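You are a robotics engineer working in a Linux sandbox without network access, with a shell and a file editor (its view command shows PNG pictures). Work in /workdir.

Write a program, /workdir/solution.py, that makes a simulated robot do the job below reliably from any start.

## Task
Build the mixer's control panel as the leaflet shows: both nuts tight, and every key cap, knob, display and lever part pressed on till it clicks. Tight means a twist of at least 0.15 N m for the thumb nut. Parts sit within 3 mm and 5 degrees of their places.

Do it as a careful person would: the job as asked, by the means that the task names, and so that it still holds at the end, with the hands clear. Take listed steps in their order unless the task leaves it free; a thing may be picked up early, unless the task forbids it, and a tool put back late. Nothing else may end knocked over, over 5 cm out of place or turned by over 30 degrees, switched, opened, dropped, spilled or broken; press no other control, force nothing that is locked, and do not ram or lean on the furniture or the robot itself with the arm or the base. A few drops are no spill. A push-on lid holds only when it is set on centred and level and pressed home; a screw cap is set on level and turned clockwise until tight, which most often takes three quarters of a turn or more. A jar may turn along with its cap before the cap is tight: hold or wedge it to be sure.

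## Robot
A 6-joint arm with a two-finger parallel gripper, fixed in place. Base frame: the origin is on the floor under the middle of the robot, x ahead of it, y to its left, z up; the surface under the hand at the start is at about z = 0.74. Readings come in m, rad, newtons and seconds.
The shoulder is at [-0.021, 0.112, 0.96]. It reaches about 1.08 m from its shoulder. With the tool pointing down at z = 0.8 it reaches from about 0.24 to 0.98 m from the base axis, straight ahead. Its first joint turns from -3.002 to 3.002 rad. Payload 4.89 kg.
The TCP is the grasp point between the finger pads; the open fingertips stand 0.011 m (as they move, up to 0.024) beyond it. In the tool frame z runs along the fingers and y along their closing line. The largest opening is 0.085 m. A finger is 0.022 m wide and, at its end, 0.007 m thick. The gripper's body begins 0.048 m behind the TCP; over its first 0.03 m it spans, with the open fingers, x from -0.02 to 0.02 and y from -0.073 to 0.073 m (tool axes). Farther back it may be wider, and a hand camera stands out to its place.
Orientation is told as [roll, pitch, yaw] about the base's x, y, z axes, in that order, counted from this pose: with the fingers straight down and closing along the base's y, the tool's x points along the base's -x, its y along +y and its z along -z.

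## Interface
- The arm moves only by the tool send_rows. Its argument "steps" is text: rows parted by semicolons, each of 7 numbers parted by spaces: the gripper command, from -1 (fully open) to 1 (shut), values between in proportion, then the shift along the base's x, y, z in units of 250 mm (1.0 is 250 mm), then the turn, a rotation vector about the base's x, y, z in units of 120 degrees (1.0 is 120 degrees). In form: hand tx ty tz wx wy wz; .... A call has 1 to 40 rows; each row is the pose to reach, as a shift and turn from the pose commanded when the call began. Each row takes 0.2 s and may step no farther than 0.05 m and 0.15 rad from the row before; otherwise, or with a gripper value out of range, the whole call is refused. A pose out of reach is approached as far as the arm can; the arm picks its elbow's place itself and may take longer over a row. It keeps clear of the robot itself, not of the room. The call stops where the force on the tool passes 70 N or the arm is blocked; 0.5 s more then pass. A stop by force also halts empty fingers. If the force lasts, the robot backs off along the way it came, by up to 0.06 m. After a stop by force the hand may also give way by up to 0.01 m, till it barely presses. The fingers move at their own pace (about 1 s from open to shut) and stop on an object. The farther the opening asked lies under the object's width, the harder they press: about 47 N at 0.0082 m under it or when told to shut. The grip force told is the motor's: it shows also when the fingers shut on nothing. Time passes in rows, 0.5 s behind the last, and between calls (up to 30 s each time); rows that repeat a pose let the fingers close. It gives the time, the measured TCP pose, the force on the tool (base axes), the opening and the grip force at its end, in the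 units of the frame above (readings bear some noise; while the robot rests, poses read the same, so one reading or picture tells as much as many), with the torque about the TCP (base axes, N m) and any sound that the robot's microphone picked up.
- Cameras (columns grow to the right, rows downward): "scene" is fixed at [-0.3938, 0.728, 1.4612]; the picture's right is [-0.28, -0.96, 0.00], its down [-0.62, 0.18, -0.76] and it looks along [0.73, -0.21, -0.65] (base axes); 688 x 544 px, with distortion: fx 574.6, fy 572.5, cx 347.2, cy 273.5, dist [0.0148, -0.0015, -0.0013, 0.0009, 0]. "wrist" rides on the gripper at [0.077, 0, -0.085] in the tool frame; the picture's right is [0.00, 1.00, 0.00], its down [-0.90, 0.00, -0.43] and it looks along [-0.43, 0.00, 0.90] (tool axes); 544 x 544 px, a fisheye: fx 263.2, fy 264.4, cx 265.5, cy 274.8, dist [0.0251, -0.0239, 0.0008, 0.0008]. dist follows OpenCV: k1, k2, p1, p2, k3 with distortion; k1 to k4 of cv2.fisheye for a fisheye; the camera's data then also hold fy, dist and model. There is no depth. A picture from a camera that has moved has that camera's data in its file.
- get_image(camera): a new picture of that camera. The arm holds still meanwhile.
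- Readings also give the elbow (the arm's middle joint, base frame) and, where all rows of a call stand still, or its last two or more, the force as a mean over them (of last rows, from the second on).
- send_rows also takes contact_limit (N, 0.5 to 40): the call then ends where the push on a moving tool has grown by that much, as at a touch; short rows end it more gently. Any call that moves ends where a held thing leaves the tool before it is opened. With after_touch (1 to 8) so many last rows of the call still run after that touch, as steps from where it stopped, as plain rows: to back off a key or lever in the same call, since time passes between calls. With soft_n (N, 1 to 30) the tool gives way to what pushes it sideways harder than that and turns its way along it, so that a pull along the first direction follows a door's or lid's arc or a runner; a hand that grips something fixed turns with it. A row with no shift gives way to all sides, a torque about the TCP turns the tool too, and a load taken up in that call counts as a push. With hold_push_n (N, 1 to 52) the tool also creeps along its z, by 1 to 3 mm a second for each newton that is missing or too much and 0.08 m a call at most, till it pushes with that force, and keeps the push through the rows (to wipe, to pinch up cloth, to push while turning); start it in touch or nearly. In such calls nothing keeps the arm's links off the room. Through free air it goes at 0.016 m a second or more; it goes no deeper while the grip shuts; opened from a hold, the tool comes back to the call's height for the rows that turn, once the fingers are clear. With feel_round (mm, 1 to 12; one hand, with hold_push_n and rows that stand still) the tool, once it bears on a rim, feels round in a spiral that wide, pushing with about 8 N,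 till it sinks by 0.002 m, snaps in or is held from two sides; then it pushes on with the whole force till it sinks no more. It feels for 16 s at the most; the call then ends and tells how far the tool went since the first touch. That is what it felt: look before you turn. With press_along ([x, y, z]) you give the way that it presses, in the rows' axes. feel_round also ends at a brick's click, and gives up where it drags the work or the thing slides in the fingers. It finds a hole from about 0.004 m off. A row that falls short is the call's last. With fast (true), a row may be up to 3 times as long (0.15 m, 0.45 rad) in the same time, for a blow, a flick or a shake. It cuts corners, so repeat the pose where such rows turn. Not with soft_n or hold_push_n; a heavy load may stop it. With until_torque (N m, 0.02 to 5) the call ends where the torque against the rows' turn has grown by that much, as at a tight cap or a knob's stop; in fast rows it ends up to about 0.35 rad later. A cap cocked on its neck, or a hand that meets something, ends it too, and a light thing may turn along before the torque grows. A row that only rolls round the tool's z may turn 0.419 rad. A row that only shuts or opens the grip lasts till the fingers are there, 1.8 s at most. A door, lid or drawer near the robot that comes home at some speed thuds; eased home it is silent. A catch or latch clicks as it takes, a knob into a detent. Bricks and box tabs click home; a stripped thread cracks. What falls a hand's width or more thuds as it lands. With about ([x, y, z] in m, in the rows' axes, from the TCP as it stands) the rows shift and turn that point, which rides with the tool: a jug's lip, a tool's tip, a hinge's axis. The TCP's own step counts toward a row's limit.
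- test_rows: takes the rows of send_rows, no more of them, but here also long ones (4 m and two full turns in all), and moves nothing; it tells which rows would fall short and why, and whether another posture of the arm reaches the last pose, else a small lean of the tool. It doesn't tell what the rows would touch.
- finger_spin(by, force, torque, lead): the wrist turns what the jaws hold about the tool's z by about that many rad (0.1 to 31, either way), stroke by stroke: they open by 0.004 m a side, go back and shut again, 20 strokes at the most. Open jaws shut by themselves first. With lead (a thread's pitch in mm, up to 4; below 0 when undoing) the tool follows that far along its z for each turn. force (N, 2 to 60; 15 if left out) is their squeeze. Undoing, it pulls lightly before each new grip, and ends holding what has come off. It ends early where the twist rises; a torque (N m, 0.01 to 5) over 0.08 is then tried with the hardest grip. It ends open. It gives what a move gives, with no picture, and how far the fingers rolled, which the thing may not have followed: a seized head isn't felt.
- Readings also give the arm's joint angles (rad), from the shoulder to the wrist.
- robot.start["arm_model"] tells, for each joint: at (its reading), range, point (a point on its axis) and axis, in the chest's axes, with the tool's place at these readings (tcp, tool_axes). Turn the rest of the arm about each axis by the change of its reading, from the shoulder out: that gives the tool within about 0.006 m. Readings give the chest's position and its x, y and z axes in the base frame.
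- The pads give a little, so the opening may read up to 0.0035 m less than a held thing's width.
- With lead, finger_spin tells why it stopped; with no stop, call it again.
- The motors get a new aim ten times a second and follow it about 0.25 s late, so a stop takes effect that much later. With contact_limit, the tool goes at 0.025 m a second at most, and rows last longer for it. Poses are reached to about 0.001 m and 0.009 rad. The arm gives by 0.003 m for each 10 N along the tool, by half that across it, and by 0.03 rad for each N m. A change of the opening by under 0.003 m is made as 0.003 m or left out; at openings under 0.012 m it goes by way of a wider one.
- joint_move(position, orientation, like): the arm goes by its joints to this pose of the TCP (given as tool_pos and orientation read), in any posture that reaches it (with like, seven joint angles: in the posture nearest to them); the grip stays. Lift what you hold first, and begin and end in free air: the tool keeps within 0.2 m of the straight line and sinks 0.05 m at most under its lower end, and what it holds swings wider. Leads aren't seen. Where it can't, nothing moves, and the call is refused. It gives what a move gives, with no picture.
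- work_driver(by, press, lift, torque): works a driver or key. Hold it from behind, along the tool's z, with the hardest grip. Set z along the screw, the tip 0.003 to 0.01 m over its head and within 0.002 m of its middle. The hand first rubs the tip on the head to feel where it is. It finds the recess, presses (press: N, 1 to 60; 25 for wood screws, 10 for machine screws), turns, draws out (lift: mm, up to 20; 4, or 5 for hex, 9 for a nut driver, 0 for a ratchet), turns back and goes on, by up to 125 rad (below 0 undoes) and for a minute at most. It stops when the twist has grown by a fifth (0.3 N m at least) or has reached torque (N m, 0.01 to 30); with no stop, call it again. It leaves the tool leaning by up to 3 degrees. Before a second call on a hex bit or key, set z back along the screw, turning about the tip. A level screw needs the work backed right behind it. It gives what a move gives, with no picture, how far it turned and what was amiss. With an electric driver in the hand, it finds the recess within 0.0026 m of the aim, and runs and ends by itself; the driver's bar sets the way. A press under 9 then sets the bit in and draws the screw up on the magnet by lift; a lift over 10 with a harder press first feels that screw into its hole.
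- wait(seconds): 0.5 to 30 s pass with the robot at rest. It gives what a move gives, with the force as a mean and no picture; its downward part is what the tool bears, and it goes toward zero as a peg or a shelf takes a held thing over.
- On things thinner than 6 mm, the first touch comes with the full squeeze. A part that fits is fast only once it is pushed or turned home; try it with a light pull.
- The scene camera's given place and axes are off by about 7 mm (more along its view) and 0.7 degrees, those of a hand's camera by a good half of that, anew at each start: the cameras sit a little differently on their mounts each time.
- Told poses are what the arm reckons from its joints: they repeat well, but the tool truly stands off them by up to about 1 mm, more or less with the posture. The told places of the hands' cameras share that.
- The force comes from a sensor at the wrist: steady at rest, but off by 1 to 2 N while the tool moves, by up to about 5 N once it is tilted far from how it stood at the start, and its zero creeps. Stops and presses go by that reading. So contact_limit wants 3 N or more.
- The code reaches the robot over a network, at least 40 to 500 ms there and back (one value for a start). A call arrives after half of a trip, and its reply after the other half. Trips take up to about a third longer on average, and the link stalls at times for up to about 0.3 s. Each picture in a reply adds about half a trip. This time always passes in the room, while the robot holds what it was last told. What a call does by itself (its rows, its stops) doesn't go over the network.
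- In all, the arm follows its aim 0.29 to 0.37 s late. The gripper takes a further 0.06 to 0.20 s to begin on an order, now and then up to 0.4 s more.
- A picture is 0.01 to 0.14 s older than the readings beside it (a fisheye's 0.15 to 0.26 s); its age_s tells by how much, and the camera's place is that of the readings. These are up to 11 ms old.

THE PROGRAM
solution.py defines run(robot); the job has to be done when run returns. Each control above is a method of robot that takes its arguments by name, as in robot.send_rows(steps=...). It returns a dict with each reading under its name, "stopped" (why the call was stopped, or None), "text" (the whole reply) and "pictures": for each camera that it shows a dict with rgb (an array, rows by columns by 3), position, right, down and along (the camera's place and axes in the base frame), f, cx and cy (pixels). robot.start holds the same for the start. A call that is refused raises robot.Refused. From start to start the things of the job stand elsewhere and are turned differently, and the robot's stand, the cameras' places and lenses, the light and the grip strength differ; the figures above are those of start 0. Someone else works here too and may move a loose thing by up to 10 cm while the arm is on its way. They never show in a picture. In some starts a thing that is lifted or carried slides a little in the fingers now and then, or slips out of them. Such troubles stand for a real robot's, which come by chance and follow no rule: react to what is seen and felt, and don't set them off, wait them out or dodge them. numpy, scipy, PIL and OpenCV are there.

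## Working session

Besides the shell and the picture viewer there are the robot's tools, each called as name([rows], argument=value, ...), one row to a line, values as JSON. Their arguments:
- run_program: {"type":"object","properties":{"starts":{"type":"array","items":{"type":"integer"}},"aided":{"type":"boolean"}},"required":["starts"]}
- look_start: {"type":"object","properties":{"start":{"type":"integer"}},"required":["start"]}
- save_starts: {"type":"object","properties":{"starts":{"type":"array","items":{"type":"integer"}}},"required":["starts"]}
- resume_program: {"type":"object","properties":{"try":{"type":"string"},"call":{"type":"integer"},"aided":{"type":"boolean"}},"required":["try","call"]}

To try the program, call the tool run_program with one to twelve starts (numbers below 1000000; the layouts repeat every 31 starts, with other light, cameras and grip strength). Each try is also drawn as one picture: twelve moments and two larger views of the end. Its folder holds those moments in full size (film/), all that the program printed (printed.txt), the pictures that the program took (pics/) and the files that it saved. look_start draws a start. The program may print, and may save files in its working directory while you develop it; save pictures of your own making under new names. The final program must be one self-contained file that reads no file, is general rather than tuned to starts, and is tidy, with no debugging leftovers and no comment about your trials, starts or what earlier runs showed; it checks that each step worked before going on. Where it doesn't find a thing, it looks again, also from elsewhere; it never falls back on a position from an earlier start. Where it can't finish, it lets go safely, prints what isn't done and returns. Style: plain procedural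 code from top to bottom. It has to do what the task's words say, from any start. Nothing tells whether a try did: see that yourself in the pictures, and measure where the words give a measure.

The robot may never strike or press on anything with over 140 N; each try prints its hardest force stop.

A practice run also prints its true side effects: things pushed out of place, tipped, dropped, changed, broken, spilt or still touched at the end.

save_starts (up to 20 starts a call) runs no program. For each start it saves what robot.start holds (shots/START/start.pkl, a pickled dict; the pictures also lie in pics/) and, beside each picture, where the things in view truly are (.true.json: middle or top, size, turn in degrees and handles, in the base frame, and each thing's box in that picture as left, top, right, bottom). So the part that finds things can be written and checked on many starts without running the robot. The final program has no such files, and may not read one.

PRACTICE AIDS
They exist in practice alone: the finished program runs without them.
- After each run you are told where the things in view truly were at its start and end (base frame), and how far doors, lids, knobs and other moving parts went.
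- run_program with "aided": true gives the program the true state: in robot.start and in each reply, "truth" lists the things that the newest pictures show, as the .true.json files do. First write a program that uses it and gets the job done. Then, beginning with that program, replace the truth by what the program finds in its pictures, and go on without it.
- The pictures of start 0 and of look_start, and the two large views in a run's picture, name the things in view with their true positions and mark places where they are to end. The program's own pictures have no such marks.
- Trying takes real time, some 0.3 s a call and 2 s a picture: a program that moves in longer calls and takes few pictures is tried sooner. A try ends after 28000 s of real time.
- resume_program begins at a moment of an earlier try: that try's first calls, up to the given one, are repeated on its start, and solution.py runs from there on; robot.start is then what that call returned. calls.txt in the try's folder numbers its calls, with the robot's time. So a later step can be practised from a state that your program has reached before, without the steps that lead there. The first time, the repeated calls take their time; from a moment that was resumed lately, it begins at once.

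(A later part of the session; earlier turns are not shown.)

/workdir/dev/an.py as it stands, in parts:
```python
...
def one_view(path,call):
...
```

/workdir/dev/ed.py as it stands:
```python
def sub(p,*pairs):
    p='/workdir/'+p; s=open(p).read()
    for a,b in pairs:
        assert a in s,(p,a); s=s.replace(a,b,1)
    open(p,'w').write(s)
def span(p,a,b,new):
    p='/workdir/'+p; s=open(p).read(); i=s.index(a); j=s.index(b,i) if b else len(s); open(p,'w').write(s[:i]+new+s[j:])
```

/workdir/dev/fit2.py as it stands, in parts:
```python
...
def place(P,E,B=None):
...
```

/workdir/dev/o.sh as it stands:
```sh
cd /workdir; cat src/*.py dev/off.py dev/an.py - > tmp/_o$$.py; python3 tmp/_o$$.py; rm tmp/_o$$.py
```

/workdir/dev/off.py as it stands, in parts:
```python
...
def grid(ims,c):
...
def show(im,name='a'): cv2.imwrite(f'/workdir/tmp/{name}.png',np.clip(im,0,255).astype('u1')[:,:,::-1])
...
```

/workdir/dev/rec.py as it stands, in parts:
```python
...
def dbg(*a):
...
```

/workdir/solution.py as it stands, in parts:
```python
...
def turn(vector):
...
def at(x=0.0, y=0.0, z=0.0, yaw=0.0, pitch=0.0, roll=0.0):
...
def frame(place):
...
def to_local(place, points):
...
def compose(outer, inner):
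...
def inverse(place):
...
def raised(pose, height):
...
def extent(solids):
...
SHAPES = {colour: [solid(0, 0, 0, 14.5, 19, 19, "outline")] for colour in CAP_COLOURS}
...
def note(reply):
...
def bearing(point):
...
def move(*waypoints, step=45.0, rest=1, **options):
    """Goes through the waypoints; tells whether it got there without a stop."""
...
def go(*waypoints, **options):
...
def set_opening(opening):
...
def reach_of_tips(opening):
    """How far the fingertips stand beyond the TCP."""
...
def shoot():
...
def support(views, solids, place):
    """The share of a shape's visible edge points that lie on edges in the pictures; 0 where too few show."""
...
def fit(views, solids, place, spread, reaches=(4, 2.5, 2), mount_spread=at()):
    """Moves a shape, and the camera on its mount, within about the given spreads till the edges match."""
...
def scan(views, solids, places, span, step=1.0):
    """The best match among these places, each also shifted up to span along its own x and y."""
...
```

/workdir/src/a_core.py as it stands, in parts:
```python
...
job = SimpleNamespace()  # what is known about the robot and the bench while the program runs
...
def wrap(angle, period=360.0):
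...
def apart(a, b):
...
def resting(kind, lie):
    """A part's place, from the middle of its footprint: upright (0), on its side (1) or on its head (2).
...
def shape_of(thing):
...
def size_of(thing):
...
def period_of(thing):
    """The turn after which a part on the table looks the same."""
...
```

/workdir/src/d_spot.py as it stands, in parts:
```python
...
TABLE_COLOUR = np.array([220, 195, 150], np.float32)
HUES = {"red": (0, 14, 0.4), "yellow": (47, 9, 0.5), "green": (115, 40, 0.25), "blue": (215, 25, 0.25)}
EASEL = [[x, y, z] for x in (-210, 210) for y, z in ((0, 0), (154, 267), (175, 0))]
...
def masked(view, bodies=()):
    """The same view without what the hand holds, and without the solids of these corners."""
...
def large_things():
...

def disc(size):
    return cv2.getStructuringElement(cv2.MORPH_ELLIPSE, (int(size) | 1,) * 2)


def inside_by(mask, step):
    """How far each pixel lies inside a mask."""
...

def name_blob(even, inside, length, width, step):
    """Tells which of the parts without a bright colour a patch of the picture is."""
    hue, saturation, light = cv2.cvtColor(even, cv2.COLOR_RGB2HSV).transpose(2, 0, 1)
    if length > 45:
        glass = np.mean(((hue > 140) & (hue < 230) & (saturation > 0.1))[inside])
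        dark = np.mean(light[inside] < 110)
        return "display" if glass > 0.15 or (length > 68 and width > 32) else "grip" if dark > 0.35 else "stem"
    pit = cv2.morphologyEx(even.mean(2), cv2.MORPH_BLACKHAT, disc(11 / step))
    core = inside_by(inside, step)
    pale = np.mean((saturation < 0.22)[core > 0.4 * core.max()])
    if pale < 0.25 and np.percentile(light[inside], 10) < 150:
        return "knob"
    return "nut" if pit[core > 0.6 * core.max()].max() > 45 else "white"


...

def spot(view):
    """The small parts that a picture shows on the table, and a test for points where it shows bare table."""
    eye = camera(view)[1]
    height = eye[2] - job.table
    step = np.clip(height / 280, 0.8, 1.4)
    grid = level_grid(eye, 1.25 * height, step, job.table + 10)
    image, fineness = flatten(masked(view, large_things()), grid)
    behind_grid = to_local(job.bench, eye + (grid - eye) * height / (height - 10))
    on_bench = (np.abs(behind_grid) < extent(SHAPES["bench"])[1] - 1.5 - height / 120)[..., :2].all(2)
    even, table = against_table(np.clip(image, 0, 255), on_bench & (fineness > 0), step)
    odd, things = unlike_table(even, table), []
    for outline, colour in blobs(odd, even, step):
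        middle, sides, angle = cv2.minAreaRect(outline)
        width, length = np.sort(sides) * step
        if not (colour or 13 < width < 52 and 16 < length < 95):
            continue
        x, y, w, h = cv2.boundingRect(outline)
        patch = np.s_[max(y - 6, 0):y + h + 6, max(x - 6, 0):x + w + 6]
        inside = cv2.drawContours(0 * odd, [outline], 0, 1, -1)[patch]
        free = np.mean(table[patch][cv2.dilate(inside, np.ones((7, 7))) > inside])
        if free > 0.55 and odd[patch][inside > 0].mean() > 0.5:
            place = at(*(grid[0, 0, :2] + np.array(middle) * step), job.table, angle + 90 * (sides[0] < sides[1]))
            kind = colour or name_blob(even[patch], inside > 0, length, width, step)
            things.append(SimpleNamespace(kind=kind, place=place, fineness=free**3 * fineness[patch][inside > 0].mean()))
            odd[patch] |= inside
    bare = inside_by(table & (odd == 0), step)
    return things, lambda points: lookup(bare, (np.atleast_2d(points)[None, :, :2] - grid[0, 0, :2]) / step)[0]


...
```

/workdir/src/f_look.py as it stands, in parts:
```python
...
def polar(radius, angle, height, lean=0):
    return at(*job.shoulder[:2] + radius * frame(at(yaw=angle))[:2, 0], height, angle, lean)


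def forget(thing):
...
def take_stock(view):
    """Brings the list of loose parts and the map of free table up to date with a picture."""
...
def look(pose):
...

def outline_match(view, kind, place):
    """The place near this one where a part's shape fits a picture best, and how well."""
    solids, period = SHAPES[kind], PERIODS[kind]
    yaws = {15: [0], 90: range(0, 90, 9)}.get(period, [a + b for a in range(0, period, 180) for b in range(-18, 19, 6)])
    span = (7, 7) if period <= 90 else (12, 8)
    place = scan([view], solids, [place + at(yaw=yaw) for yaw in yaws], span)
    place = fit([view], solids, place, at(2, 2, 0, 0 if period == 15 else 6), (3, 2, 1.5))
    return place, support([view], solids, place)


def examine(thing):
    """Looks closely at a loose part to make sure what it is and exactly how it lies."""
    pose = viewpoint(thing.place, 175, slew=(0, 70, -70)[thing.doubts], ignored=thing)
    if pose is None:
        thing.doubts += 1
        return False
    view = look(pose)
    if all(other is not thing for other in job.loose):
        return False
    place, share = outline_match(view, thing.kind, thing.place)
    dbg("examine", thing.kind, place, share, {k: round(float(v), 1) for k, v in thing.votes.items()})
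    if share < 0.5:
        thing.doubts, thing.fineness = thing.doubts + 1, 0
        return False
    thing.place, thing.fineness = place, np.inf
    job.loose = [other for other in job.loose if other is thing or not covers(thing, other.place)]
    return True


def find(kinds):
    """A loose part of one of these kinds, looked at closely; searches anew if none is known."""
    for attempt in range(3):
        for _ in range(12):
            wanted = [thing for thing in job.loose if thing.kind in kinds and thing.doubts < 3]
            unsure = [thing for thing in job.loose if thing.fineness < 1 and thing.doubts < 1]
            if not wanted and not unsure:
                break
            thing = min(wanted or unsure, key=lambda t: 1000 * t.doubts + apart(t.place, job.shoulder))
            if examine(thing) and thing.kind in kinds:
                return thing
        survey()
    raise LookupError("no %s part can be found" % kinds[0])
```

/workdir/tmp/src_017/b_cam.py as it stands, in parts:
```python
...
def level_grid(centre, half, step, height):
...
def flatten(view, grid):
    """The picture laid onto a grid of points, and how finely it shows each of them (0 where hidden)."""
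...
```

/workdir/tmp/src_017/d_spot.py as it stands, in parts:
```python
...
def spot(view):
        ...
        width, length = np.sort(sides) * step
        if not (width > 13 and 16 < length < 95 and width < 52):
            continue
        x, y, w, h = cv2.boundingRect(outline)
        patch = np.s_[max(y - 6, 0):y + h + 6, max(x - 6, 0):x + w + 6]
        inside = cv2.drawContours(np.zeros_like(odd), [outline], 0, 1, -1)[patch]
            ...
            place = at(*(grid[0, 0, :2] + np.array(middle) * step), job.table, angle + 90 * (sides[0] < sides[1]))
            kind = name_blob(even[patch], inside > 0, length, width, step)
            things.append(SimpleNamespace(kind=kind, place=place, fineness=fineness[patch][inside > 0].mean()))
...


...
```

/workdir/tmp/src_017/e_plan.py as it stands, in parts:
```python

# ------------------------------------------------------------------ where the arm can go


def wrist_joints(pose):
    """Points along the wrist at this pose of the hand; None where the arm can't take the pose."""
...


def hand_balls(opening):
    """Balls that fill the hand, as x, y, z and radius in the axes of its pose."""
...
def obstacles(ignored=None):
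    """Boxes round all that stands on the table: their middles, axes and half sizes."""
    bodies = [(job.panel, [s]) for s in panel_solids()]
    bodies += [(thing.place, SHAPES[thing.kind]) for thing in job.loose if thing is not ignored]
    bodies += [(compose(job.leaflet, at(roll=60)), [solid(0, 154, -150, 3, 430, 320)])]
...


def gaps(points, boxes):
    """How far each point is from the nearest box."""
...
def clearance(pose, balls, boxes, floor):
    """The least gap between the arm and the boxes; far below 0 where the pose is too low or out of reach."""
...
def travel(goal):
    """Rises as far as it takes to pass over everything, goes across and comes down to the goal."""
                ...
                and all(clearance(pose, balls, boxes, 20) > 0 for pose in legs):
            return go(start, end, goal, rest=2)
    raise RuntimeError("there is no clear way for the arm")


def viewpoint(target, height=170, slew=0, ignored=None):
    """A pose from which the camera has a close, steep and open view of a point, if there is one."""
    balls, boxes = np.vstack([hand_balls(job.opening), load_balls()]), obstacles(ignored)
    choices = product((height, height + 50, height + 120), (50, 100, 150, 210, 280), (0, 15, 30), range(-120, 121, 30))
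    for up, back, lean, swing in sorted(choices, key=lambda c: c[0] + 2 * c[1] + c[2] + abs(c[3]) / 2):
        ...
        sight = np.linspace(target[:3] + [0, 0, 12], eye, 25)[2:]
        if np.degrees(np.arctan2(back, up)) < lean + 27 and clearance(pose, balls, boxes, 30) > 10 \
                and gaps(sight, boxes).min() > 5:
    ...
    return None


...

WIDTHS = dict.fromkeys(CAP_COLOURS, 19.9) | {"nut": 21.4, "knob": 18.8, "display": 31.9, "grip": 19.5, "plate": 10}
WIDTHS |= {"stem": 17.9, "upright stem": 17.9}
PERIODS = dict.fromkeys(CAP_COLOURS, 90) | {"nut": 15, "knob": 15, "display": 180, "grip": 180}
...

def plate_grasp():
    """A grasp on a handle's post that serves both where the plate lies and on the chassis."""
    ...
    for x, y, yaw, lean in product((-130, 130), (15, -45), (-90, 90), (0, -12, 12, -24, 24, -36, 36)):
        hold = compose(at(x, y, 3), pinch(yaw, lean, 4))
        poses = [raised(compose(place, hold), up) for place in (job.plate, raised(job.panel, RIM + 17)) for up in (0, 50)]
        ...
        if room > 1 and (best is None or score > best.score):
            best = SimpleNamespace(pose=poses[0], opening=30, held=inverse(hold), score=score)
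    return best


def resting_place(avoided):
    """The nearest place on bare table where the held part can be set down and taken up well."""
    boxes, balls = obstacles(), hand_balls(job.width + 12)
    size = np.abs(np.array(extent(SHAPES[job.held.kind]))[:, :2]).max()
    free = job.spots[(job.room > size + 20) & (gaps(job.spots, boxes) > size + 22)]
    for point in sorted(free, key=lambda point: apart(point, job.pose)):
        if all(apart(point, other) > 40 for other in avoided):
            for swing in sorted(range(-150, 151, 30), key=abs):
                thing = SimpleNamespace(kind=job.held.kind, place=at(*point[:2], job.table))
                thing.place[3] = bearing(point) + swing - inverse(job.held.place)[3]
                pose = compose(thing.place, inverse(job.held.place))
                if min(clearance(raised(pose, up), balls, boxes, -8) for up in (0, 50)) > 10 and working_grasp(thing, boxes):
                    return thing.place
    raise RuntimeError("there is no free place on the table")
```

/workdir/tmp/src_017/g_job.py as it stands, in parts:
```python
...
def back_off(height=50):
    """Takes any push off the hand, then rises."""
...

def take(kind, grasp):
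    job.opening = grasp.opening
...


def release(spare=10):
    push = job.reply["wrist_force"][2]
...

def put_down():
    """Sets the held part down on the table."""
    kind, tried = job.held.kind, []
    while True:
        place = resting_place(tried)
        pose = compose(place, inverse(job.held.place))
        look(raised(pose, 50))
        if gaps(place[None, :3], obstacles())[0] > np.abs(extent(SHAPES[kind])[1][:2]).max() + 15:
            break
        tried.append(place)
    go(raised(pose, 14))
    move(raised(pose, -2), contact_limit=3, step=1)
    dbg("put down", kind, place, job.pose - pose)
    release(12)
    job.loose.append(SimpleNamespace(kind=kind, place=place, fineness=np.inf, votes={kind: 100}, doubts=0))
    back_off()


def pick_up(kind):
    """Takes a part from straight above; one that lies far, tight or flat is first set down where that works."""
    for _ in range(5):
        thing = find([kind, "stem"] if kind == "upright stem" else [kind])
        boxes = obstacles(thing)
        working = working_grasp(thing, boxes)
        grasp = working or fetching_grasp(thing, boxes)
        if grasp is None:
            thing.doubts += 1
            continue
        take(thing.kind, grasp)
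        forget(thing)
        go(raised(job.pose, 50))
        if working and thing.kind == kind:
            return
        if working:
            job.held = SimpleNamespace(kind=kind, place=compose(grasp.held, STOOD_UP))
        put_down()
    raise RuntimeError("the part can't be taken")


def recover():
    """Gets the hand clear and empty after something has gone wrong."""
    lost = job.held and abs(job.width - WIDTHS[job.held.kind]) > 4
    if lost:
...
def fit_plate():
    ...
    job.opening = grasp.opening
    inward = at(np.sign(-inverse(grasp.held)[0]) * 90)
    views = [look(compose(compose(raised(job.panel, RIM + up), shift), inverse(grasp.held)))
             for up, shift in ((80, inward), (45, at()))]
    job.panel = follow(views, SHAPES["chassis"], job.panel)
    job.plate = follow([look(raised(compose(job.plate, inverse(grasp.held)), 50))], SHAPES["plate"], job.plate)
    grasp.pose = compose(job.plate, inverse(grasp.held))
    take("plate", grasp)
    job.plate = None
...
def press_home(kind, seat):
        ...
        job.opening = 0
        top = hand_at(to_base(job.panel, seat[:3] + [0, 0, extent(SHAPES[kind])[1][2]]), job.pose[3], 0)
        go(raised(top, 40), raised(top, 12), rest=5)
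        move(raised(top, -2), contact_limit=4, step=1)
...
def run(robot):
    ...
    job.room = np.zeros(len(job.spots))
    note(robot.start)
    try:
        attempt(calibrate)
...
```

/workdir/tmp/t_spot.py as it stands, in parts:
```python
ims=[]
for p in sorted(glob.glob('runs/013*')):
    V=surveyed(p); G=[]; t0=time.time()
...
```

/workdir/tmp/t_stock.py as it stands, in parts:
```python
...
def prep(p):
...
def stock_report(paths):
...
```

View /workdir/tmp/a.png

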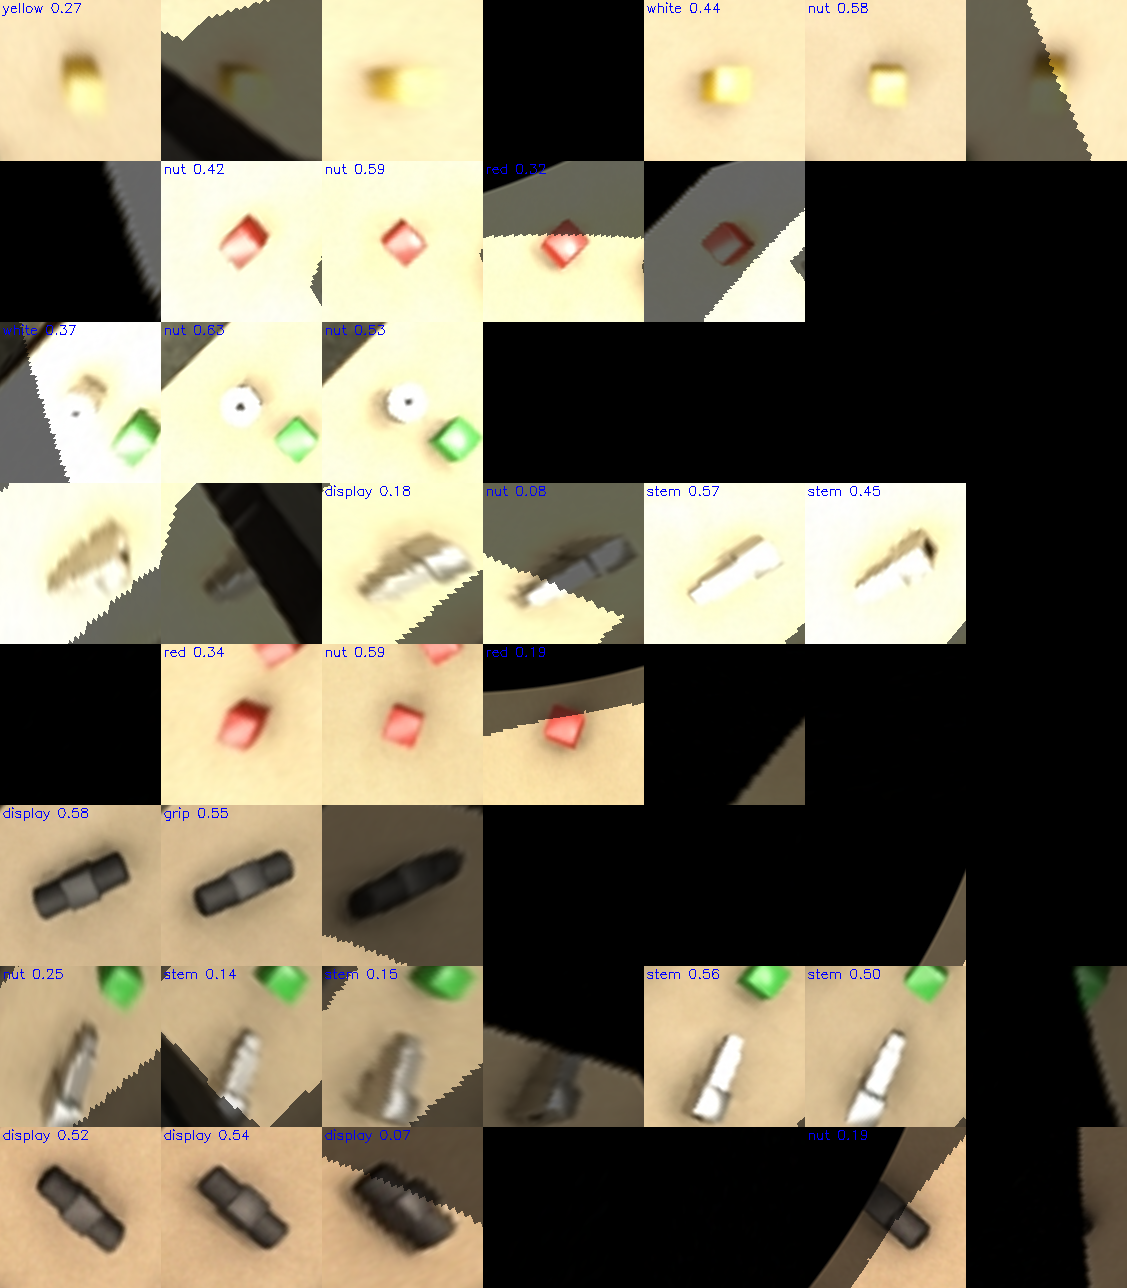

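```bash
cd /workdir; python3 - <<'E'
exec(open('/workdir/dev/ed.py').read())
span('src/d_spot.py','def name_blob','def spot','''def colour_masks(even):
    hue, saturation, light = cv2.cvtColor(even, cv2.COLOR_RGB2HSV).transpose(2, 0, 1)
    return {name: (np.abs(wrap(hue - middle)) < half) & (saturation > least) & (light > 70)
            for name, (middle, half, least) in HUES.items()}


def name_blob(even, inside, length, width, step):
    """Tells which part a patch of the picture is, by its size and colours."""
    hue, saturation, light = cv2.cvtColor(even, cv2.COLOR_RGB2HSV).transpose(2, 0, 1)
    share, colour = max((mask[inside].mean(), name) for name, mask in colour_masks(even).items())
    if share > (0.12 if length < 45 else 0.5):
        return colour
    if length > 45:
        glass = np.mean(((hue > 140) & (hue < 230) & (saturation > 0.1) & (light > 100))[inside])
        dark = np.mean(light[inside] < 110)
        FEAT.append((glass, dark, length, width))
        return "display" if glass > 0.15 or (length > 72 and width > 34) else "grip" if dark > 0.35 else "stem"
    pit = cv2.morphologyEx(even.mean(2), cv2.MORPH_BLACKHAT, disc(11 / step))
    core = inside_by(inside, step)
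    pale = np.mean((saturation < 0.22)[core > 0.4 * core.max()])
    if pale < 0.25 and np.percentile(light[inside], 10) < 150:
        return "knob"
    return "nut" if pit[core > 0.6 * core.max()].max() > 45 else "white"


def hulls(mask):
    return [cv2.convexHull(o) for o in cv2.findContours(mask, cv2.RETR_EXTERNAL, cv2.CHAIN_APPROX_NONE)[0]]


def filled(outlines, like):
    return cv2.drawContours(np.zeros_like(like), outlines, -1, 1, -1)


def blobs(odd, even, step):
    """The outlines of the patches that stand out; a coloured cap is parted from what it touches."""
    joined = odd & filled([o for o in hulls(odd) if max(cv2.minAreaRect(o)[1]) * step > 38], odd)
    caps = [o for mask in colour_masks(even).values() for o in hulls(cv2.morphologyEx(joined & mask, cv2.MORPH_CLOSE, disc(3)))
            if cv2.contourArea(o) * step**2 > 170 and max(cv2.minAreaRect(o)[1]) * step < 50]
    return caps + hulls(odd & (1 - cv2.dilate(filled(caps, odd), disc(5 + 5 / step))))


''')
sub('src/d_spot.py',('for outline, colour in blobs','for outline in blobs'),('if not (colour or 13 < width < 52 and 16 < length < 95):','if not (12 < width < 52 and 16 < length < 95):'),
('cv2.drawContours(0 * odd, [outline], 0, 1, -1)[patch]','filled([outline], odd)[patch]'),('kind = colour or name_blob','kind = name_blob'),('EASEL =','FEAT = []\nEASEL ='))
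E
(cat tmp/t_stock.py; cat <<'E'
stock_report(sorted(glob.glob('runs/017*')+glob.glob('runs/016*')+glob.glob('runs/013*')))
F=np.array(FEAT); import matplotlib; matplotlib.use('Agg'); import matplotlib.pyplot as P
f,a=P.subplots(1,2,figsize=(12,5)); a[0].scatter(F[:,2],F[:,3],c=F[:,0],cmap='jet',s=9); a[1].scatter(F[:,0],F[:,1],c=F[:,2],cmap='jet',s=9); P.savefig('tmp/a.png',dpi=80)
E
) | dev/o.sh
```

```text
_start42 18 missing {} extra []
_start43 18 missing {} extra []
_start49 20 missing {'blue': 1, 'grip': 1} extra [('nut', 628, 723, 0.08), ('white', 709, 379, 0.69), ('display', 641, 520, 0.13), ('stem', 643, 707, 0.57)]
_start50 18 missing {} extra []
_start56 19 missing {} extra [('grip', 714, 566, 0.25)]
_start57 18 missing {} extra []
6_start1 18 missing {} extra []
6_start2 19 missing {} extra [('display', 934, 272, 0.25)]
6_start3 19 missing {} extra [('nut', 664, 644, 0.25)]
6_start4 18 missing {} extra []
6_start5 18 missing {} extra []
6_start6 18 missing {} extra []
6_start7 19 missing {} extra [('display', 865, 451, 0.08)]
6_start8 18 missing {} extra []
_start10 19 missing {} extra [('knob', 323, 640, 0.11)]
7_start3 19 missing {} extra [('nut', 664, 645, 0.25)]
7_start4 18 missing {} extra []
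7_start5 18 missing {} extra []
7_start6 18 missing {'yellow': 1} extra [('white', 500, 310, 0.61)]
7_start7 19 missing {} extra [('display', 865, 451, 0.08)]
7_start8 18 missing {} extra []
7_start9 19 missing {} extra [('knob', 790, 574, 0.27)]Traceback (most recent call last):
  File "/workdir/tmp/_o4183.py", line 1383, in <module>
    F=np.array(FEAT); import matplotlib; matplotlib.use('Agg'); import matplotlib.pyplot as P
                      ^^^^^^^^^^^^^^^^^
ModuleNotFoundError: No module named 'matplotlib'
```

```bash
cd /workdir; (cat tmp/t_stock.py; cat <<'E'
rows=[]
V=prep('runs/013_start49')
for v in V: take_stock(v)
print([(t.kind,*t.place[:2].astype(int).tolist()) for t in job.loose])
st=[t.place[:2] for t in job.loose if t.kind=='stem' and apart(t.place,(643,707))>30][0]
for p,xy in [('013_start49',(709,379)),('013_start49',st),('017_start6',(500,310)),('017_start9',(790,574)),('016_start2',(934,272))]:
    V=prep('runs/'+p); ims=[]
    for v in V:
        FEAT.clear()
        th=[t for t in spot(v)[0] if apart(t.place,xy)<25]
        im,f=flatten(masked(v,large_things()),level_grid(xy,48,0.6,job.table+10)); im=np.clip(im*(0.4+0.6*(f>0))[...,None],0,255).astype('u1')
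        for k,t in enumerate(th): cv2.putText(im,'%s %.2f'%(t.kind,t.fineness),(2,12+12*k),0,0.45,(0,0,255),1)
        ims.append(im)
        if th and p[-2:]=='49': print(np.round(FEAT,2).tolist())
    rows+=ims
show(grid(rows,7))
E
) | dev/o.sh
```

```text
[('green', 834, 489), ('green', 420, 469), ('knob', 680, 584), ('nut', 674, 517), ('nut', 386, 448), ('white', 657, 427), ('green', 564, 403), ('white', 709, 379), ('yellow', 604, 351), ('display', 711, 299), ('green', 592, 237), ('stem', 797, 206), ('red', 210, 838), ('red', 539, 837), ('knob', 565, 728), ('red', 190, 652), ('red', 285, 637), ('stem', 643, 707), ('nut', 628, 723), ('display', 641, 520)]
[[0.0, 0.09, 92.14, 43.2], [0.0, 0.46, 56.43, 31.68]]
[[0.0, 0.0, 46.53, 32.67], [0.22, 0.22, 84.88, 49.88], [0.0, 0.5, 82.83, 30.25]]
[[0.0, 0.03, 60.49, 28.13], [0.0, 0.14, 83.49, 46.18], [0.0, 0.48, 75.63, 34.29]]
[[0.0, 0.15, 80.48, 51.39], [0.0, 0.33, 70.64, 30.82]]
[[0.0, 0.09, 92.14, 43.2], [0.0, 0.46, 56.43, 31.68]]
[[0.0, 0.0, 46.53, 32.67], [0.22, 0.22, 84.88, 49.88], [0.0, 0.5, 82.83, 30.25]]
[[0.0, 0.03, 60.49, 28.13], [0.0, 0.14, 83.49, 46.18], [0.0, 0.48, 75.63, 34.29]]
[[0.0, 0.15, 80.48, 51.39], [0.0, 0.33, 70.64, 30.82]]
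```

View /workdir/tmp/a.png

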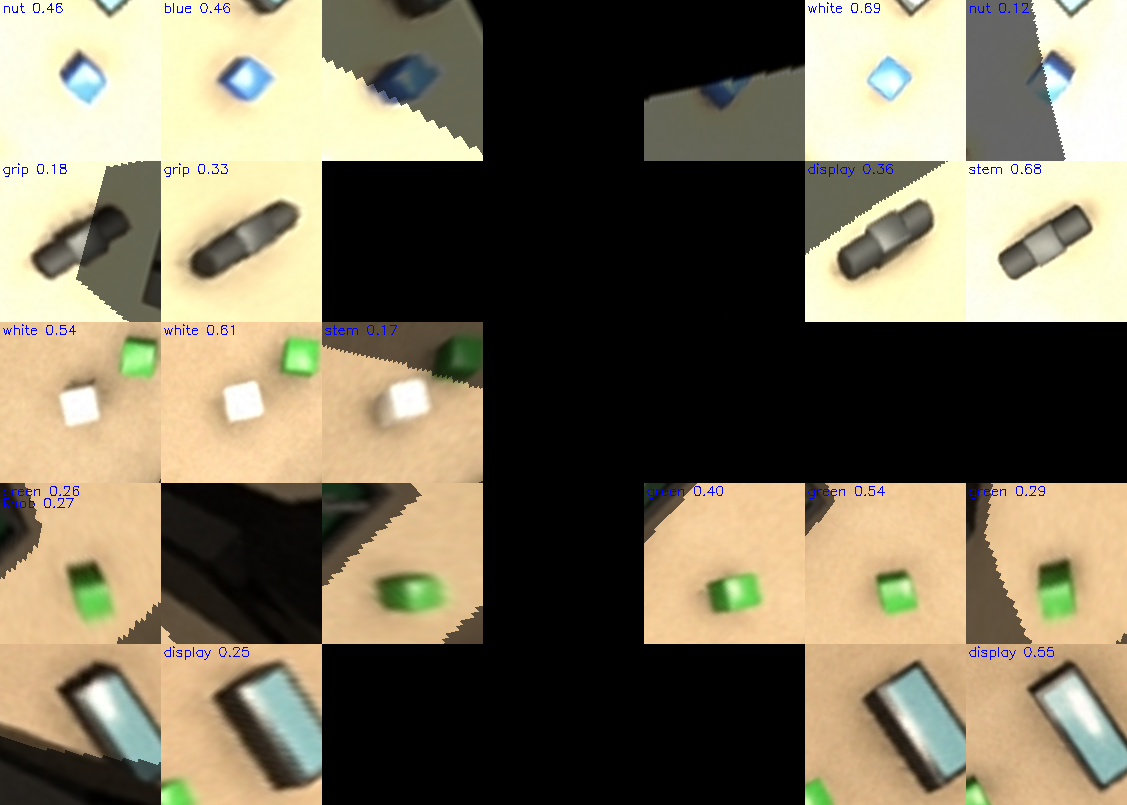

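```bash
cd /workdir; python3 - <<'E'
exec(open('/workdir/dev/ed.py').read())
sub('src/d_spot.py',('"blue": (215, 25, 0.25)','"blue": (205, 35, 0.25)'),('(length > 72 and width > 34) else "grip" if dark > 0.35','(length > 77 and width > 38 and dark > 0.25) else "grip" if dark > 0.25'),('        FEAT.append((glass, dark, length, width))\n',''),('FEAT = []\n',''))
E
(cat tmp/t_stock.py; cat <<'E'
import re
ims=[]
for p in sorted(glob.glob('runs/017*')):
    prep(p); txt=open(p+'/dbg.txt').read()
    job.plate_on=True; job.plate=None
    for m in re.finditer(r'\[(\d+)\] examine (yellow|white) \[([^\]]*)\]',txt):
        c=int(m[1]); pl=np.array(eval('['+m[3]+']')); v=one_view(p,c)
        th=[t for t in spot(v)[0] if apart(t.place,pl)<25]
        im,f=flatten(masked(v,large_things()),level_grid(pl,30,0.4,job.table+10)); im=np.clip(im,0,255).astype('u1')
        cv2.putText(im,p[-2:]+m[2],(2,140),0,0.45,(0,0,0),1)
        for k,t in enumerate(th): cv2.putText(im,'%s %.2f'%(t.kind,t.fineness),(2,12+12*k),0,0.45,(0,0,255),1)
        ims.append(im)
V=prep('runs/017_start6')
for v in V: take_stock(v)
xy=[t.place for t in job.loose if t.kind=='white' and apart(t.place,(500,310))>30][0]
for v in V:
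    th=[t for t in spot(v)[0] if apart(t.place,xy)<25]
    im,f=flatten(masked(v,large_things()),level_grid(xy,30,0.4,job.table+10)); im=np.clip(im*(0.4+0.6*(f>0))[...,None],0,255).astype('u1')
    for k,t in enumerate(th): cv2.putText(im,'%s %.2f'%(t.kind,t.fineness),(2,12+12*k),0,0.45,(0,0,255),1)
    ims.append(im)
show(grid(ims,8))
E
) | dev/o.sh
```

```text
(no output)
```

View /workdir/tmp/a.png

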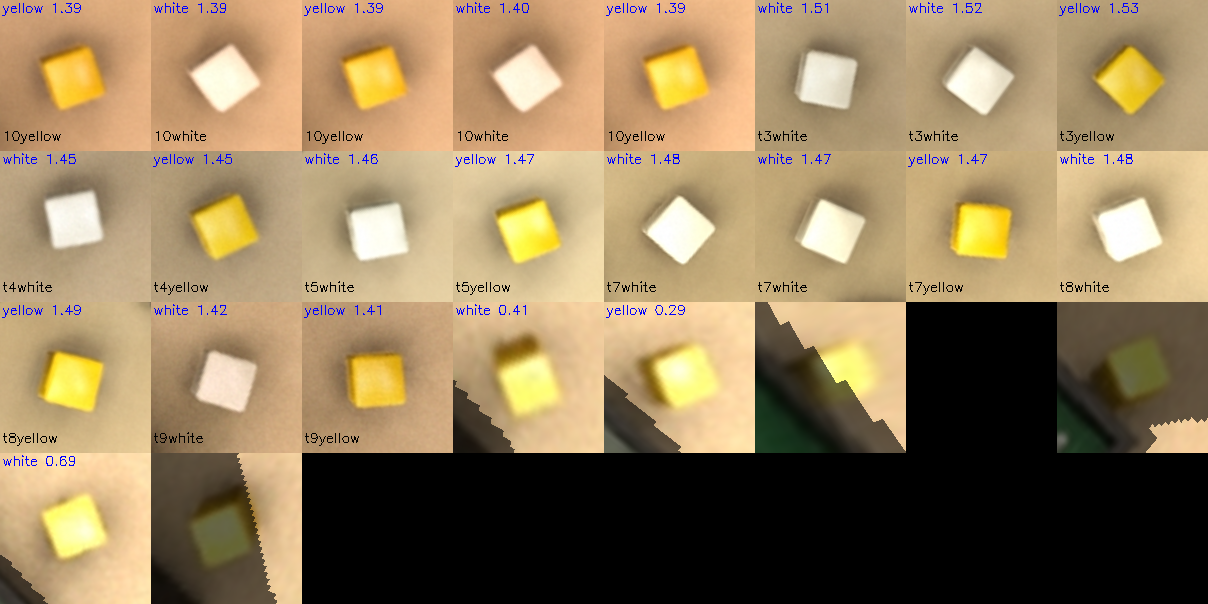

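```bash
cd /workdir; python3 - <<'E'
exec(open('/workdir/dev/ed.py').read())
sub('src/d_spot.py',('"yellow": (47, 9, 0.5)','"yellow": (52, 14, 0.5)'))
sub('src/e_plan.py',
('(thing.place, SHAPES[thing.kind]) for thing in job.loose','(thing.place, shape_of(thing)) for thing in job.loose'),
('def viewpoint(target, height=170, slew=0, ignored=None):','def viewpoint(target, height=170, slew=0, ignored=None, stand_off=50):'),
('a close, steep and open view','a close and open view'),
('(50, 100, 150, 210, 280)','np.add(stand_off, (0, 50, 100, 160, 230))'),
('< lean + 27','< lean + 24'),
('return go(start, end, goal, rest=2)','return go(start, end, goal, rest=2, step=CARRYING_STEP if job.held else 45)'),
('def wrist_joints','CARRYING_STEP = 22\n\n\ndef wrist_joints'),
('where the arm can go\n\n\n','where the arm can go\n\n'))
span('src/e_plan.py','WIDTHS = dict','def plate_grasp','''
def hand_at(tips, yaw, lean, opening):
    """The pose that has the middle of the fingertips at a point."""
    return compose(at(*tips, yaw, lean), at(z=reach_of_tips(opening)))


def pinch(yaw, lean, width, floor=3.5, shift=0):
    """The hand's pose, from the middle of a thing's footprint, that takes it low down."""
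    dip = 11 * np.sin(np.radians(lean))
    return hand_at(frame(at(yaw=yaw)) @ [dip + shift, 0, floor + abs(dip)], yaw, lean, width)


def best_grasp(thing, choices, boxes, lie):
    """Of (cost, turn of the thing, pose on it, width, spare opening), the one that is best for cost and room."""
    best = None
    for cost, spin, hold, width, spare in sorted(choices, key=lambda choice: choice[0]):
        if best is None or 8 - cost > best.score:
            pose, opening = compose(thing.place + at(yaw=spin), hold), min(width + spare, 85)
            room = clearance(pose, hand_balls(opening), boxes, 1)
            room = min(room, clearance(raised(pose, 50), hand_balls(opening), boxes, 1)) if room > 0.5 else room
            score = min(room, 8) - cost - abs(wrap(pose[3] - bearing(pose))) / 200
            if room > 0.5 and (best is None or score > best.score):
                held = compose(inverse(hold), resting(thing.kind, thing.lie))
                best = SimpleNamespace(pose=pose, opening=opening, score=score,
                                       held=SimpleNamespace(kind=thing.kind, place=held, width=width, lie=lie))
    return best


def working_grasp(thing, boxes):
    """A grasp that takes the job on: from straight above, or a slant one that gives the part a quarter turn."""
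    length, width, _ = size_of(thing)
    holds = [(0, pinch(0, 0, width))]
    if thing.lie:
        holds = []
        for cost, (yaw, lean) in zip((0, 0, 2, 2), ((180, 42), (0, -48), (180, 35), (0, -55))):
            corner = 11 * frame(at(pitch=abs(lean)))[:, 0]
            holds.append((cost, hand_at(corner + [1.5 - length / 2, 0, 3], yaw, lean, width)))
    choices = [(cost + (13 - spare) / 3, spin, hold, width, spare)
               for cost, hold in holds for spare in (13, 7) for spin in range(0, 360, period_of(thing))]
    return best_grasp(thing, choices, boxes, max(thing.lie - 1, 0))


def fetching_grasp(thing, boxes):
    """Any grasp that gets a part out of a far or tight place; a skew part turns as the pads close."""
    period, (low, high) = period_of(thing), extent(shape_of(thing)[:1])
    body, choices = at(*(low + high)[:2] / 2), []
    for yaw in range(0, period, 90):
        width = size_of(thing)[1 - yaw // 90 % 2]
        if width < 40:
            ways = product(range(0, 360, period), (0, 12, -12, 22, -22, 32, -32, 42, -42, 50, -50),
                           (0, -12, 12, -24, 24) if period > 15 else [0], (0, -5, 5), (13, 7))
            choices += [(abs(lean) / 6 + abs(skew) / 4 + abs(shift) / 2 + (13 - spare) / 3, spin + skew,
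                         body + pinch(yaw, lean, width, shift=shift), width, spare + abs(skew) / 3)
                        for spin, lean, skew, shift, spare in ways]
    return best_grasp(thing, choices, boxes, thing.lie)


''')
sub('src/e_plan.py',('pinch(yaw, lean, 4))','pinch(yaw, lean, 10, 4))'),
('best = SimpleNamespace(pose=poses[0], opening=30, held=inverse(hold), score=score)','''held = SimpleNamespace(kind="plate", place=inverse(hold), width=10)
            best = SimpleNamespace(pose=poses[0], opening=30, held=held, score=score)'''))
span('src/e_plan.py','def resting_place',None,'''def resting_place(avoided):
    """The nearest place on bare table where the held part can be set down and taken up well, and the pose for it."""
    boxes, balls, size = obstacles(), hand_balls(job.width + 12), size_of(job.held)[:2].max() / 2
    hold = compose(resting(job.held.kind, job.held.lie), inverse(job.held.place))
    free = job.spots[(job.room > size + 20) & (gaps(job.spots, boxes) > size + 22)]
    for point in sorted(free, key=lambda point: apart(point, job.pose) - min(inside_bench(point), 120)):
        if all(apart(point, other) > 40 for other in avoided):
            for swing in sorted(range(-150, 151, 30), key=abs):
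                place = at(*point[:2], job.table, bearing(point) + swing - hold[3])
                thing, pose = SimpleNamespace(kind=job.held.kind, lie=job.held.lie, place=place), compose(place, hold)
                if min(clearance(raised(pose, up), balls, boxes, -4) for up in (0, 50)) > 10 and working_grasp(thing, boxes):
                    return place, pose
    raise RuntimeError("there is no free place on the table")
''')
sub('src/d_spot.py',('def disc(size)','''def inside_bench(points):
    """How far points lie inside the edge of the table."""
    return (extent(SHAPES["bench"])[1] - np.abs(to_local(job.bench, points)))[..., :2].min(-1)


def disc(size)'''),
('''    behind_grid = to_local(job.bench, eye + (grid - eye) * height / (height - 10))
    on_bench = (np.abs(behind_grid) < extent(SHAPES["bench"])[1] - 1.5 - height / 120)[..., :2].all(2)
''','''    on_bench = inside_bench(eye + (grid - eye) * height / (height - 10)) > 1.5 + height / 120
'''))
span('src/f_look.py','def outline_match','def examine','''def outline_match(views, thing):
    """The place near this one where a part's shape fits the pictures best, and how well."""
    solids, period = shape_of(thing), period_of(thing)
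    if size_of(thing)[:2].max() > 40:
        across = 90 * (size_of(thing)[1] > 40)
        yaws, span = [across + a + b for a in range(0, period, 180) for b in range(-18, 19, 6)], (12, 12)
    else:
        yaws, span = range(0, period, 9) if period > 15 else [0], (7, 7)
    place = scan(views, solids, [thing.place + at(yaw=yaw) for yaw in yaws], span)
    place = fit(views, solids, place, at(2, 2, 0, 0 if period == 15 else 6), (3, 2, 1.5))
    return place, support(views, solids, place)


''')
sub('src/f_look.py',('outline_match(view, thing.kind, thing.place)','outline_match([view], thing)'),
('def find(kinds):\n    """A loose part of one of these kinds','def find(kind):\n    """A loose part of this kind'),
('thing.kind in kinds and thing.doubts','thing.kind == kind and thing.doubts'),('thing.kind in kinds:','thing.kind == kind:'),('% kinds[0]','% kind'))
span('src/g_job.py','def take(','def release','''def take(grasp):
    job.opening = grasp.opening
    travel(raised(grasp.pose, 50))
    go(raised(grasp.pose, 24))
    go(grasp.pose, contact_limit=6, step=5)
    set_opening(0)
    dbg("took", grasp.held.kind, job.pose - grasp.pose, job.width)
    if abs(job.width - grasp.held.width) > 2.5:
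        set_opening(grasp.opening)
        raise RuntimeError("the grasp missed")
    shift = to_local(grasp.pose, job.pose[:3])
    job.held = grasp.held
    job.held.place, job.held.width = job.held.place - at(shift[0], 0, shift[2]), job.width


''')
span('src/g_job.py','def put_down','def recover','''def put_down():
    """Sets the held part down on the table."""
    held, tried = job.held, []
    while True:
        place, pose = resting_place(tried)
        look(raised(pose, 36))
        if gaps(place[None, :3], obstacles())[0] > size_of(held)[:2].max() / 2 + 15:
            break
        tried.append(place)
    go(raised(pose, 14), step=CARRYING_STEP)
    move(raised(pose, -2), contact_limit=3, step=1)
    dbg("put down", held.kind, held.lie, place, job.pose - pose)
    release(12)
    job.loose.append(SimpleNamespace(kind=held.kind, lie=held.lie, place=place, fineness=np.inf, votes={held.kind: 100}, doubts=0))
    back_off()


def pick_up(kind):
    """Takes a part from straight above; one that lies far, tight or tipped over is first set down where that works."""
    for _ in range(7):
        thing = find(kind)
        boxes = obstacles(thing)
        working = working_grasp(thing, boxes)
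        grasp = working or fetching_grasp(thing, boxes)
        if grasp is None:
            thing.doubts += 1
            continue
        take(grasp)
        forget(thing)
        go(raised(job.pose, 34), step=CARRYING_STEP)
        if working and not thing.lie:
            return
        put_down()
    raise RuntimeError("the part can't be taken")


''')
sub('src/g_job.py',('abs(job.width - WIDTHS[job.held.kind]) > 4','abs(job.width - job.held.width) > 4'),
('inverse(grasp.held)[0]','inverse(grasp.held.place)[0]'),('shift), inverse(grasp.held)))','shift), inverse(grasp.held.place)))'),
('compose(job.plate, inverse(grasp.held)), 50','compose(job.plate, inverse(grasp.held.place)), 50'),
('''    grasp.pose = compose(job.plate, inverse(grasp.held))
    take("plate", grasp)''','''    grasp.pose = compose(job.plate, inverse(grasp.held.place))
    take(grasp)'''),('job.pose[3], 0)\n','job.pose[3], 0, 0)\n'),
('job.shoulder[:2]','job.shoulder[:2]') if False else ('    note(robot.start)\n','    note(robot.start)\n'))
sub('src/e_plan.py',('    if thing.lie:\n','    if thing.lie:\n'))
open('/workdir/dev/x_flip.py','w').write('''

def gallery(thing):
    for k, (h, slew, off) in enumerate([(175, 0, 50)] + [(140, s, 120) for s in (-120, -60, 0, 60, 120)]):
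        pose = viewpoint(thing.place, h, slew, thing, off)
        if pose is not None:
            travel(pose); shoot(); dbg("GAL", thing.kind, thing.lie, k, thing.place)


def flips(kind):
    thing = find(kind)
    if kind != "stem":
        gallery(thing)
        thing.lie = 4
        thing.place = thing.place - at(yaw=90 * (PERIODS[kind] == 180))
    else:
        gallery(thing)
    for _ in range(7):
        if not thing.lie:
            break
        boxes = obstacles(thing)
        working = working_grasp(thing, boxes)
        take(working or fetching_grasp(thing, boxes)); forget(thing)
        go(raised(job.pose, 34), step=CARRYING_STEP)
        put_down()
        thing = job.loose[-1]
        gallery(thing)
    dbg("FLIPPED", kind)


def fit_plate():
    for kind in ("knob", "nut", "red", "display", "grip", "white", "stem"):
        try:
            flips(kind)
        except RuntimeError as trouble:
            dbg("TROUBLE", trouble); print(kind, trouble)
            recover()
    raise LookupError("done")
''')
E
cat src/*.py dev/x_flip.py dev/rec.py > solution.py; python3 -m pyflakes solution.py 2>&1 | head
(cat tmp/t_stock.py; cat <<'E'
V=prep('runs/017_start4')
for v in V: take_stock(v)
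job.pose=at(400,400,900,45)
for t in list(job.loose):
    if t.kind in ('green','blue','yellow'): continue
    out=[]
    for lie in (0,1,2):
        t.lie=lie; b=obstacles(t); t0=time.time(); w=working_grasp(t,b); f=fetching_grasp(t,b); r=None
        if w:
            job.held=w.held; job.width=w.held.width; job.pose=w.pose; r=resting_place([])[1].round().tolist()[2:5]; job.held=None
        out.append((size_of(t).round(1).tolist(),w and w.pose[2:5].round().tolist(),bool(f),r,round(time.time()-t0,1)))
    print(t.kind,out)
E
) | dev/o.sh
```

```text
python3.13: No module named pyflakes
stem [([17.6, 17.6, 52.0], [769.0, 18.0, -0.0], True, [769.0, 108.0, -0.0], 0.2), ([52.0, 17.6, 17.6], None, True, None, 0.1), ([17.6, 17.6, 52.0], [769.0, 108.0, -48.0], True, [768.0, 130.0, 42.0], 0.2)]
nut [([21.8, 21.8, 16.3], [769.0, 30.0, -0.0], True, [769.0, 38.0, -0.0], 0.3), ([16.3, 21.8, 21.8], [768.0, -180.0, -48.0], True, [768.0, 38.0, 42.0], 0.2), ([21.8, 21.8, 16.3], [769.0, 30.0, 42.0], True, [767.0, -112.0, -48.0], 0.4)]
knob [([18.8, 18.8, 18.3], [769.0, 60.0, -0.0], True, [769.0, 20.0, -0.0], 0.4), ([18.3, 18.8, 18.8], [769.0, 135.0, -48.0], True, [768.0, 30.0, 42.0], 0.3), ([18.8, 18.8, 18.3], [770.0, 15.0, 42.0], True, [767.0, 150.0, -48.0], 0.4)]
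grip [([57.0, 19.0, 20.0], [769.0, -32.0, -0.0], True, [769.0, 26.0, -0.0], 0.1), ([20.0, 57.0, 19.0], [766.0, -32.0, 42.0], True, [764.0, -54.0, -48.0], 0.1), ([19.0, 57.0, 20.0], [765.0, -32.0, -48.0], True, [765.0, 118.0, 42.0], 0.1)]
display [([71.3, 30.8, 15.5], [768.0, -52.0, -0.0], True, [768.0, 20.0, -0.0], 0.1), ([15.5, 71.3, 30.8], [763.0, -52.0, 42.0], True, [761.0, 58.0, -48.0], 0.1), ([30.8, 71.3, 15.5], [763.0, -52.0, -48.0], True, [761.0, -36.0, 42.0], 0.1)]
red [([19.0, 19.0, 14.5], [769.0, 114.0, -0.0], True, [769.0, 144.0, -0.0], 0.3), ([14.5, 19.0, 19.0], [769.0, 24.0, -48.0], True, [768.0, 54.0, 42.0], 0.3), ([19.0, 19.0, 14.5], [769.0, 24.0, -48.0], True, [768.0, 112.0, 42.0], 0.3)]
red [([19.0, 19.0, 14.5], [769.0, 131.0, -0.0], True, [769.0, 112.0, -0.0], 0.2), ([14.5, 19.0, 19.0], [769.0, 131.0, -48.0], True, [768.0, 54.0, 42.0], 0.2), ([19.0, 19.0, 14.5], [769.0, 131.0, -48.0], True, [768.0, 112.0, 42.0], 0.3)]
nut [([21.8, 21.8, 16.3], [769.0, 56.0, -0.0], True, [769.0, 58.0, -0.0], 0.3), ([16.3, 21.8, 21.8], [768.0, 146.0, -48.0], True, [768.0, 154.0, 42.0], 0.3), ([21.8, 21.8, 16.3], [769.0, 116.0, 42.0], True, [767.0, -32.0, -48.0], 0.3)]
red [([19.0, 19.0, 14.5], [769.0, 90.0, -0.0], True, [769.0, 144.0, -0.0], 0.3), ([14.5, 19.0, 19.0], None, True, None, 0.2), ([19.0, 19.0, 14.5], [770.0, 90.0, 42.0], True, [767.0, 52.0, -48.0], 0.3)]
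red [([19.0, 19.0, 14.5], [769.0, 117.0, -0.0], True, [769.0, 78.0, -0.0], 0.2), ([14.5, 19.0, 19.0], [769.0, 117.0, -48.0], True, [768.0, 112.0, 42.0], 0.2), ([19.0, 19.0, 14.5], [769.0, 117.0, -48.0], True, [768.0, 112.0, 42.0], 0.2)]
white [([19.0, 19.0, 14.5], [769.0, 90.0, -0.0], True, [769.0, 64.0, -0.0], 0.2), ([14.5, 19.0, 19.0], [770.0, 0.0, 42.0], True, [767.0, -86.0, -48.0], 0.2), ([19.0, 19.0, 14.5], [770.0, 0.0, 42.0], True, [767.0, 104.0, -48.0], 0.3)]
knob [([18.8, 18.8, 18.3], [769.0, 93.0, -0.0], True, [769.0, 144.0, -0.0], 0.3), ([18.3, 18.8, 18.8], [770.0, -72.0, 42.0], True, [767.0, -126.0, -48.0], 0.3), ([18.8, 18.8, 18.3], [770.0, 93.0, 42.0], True, [767.0, 52.0, -48.0], 0.4)]
```

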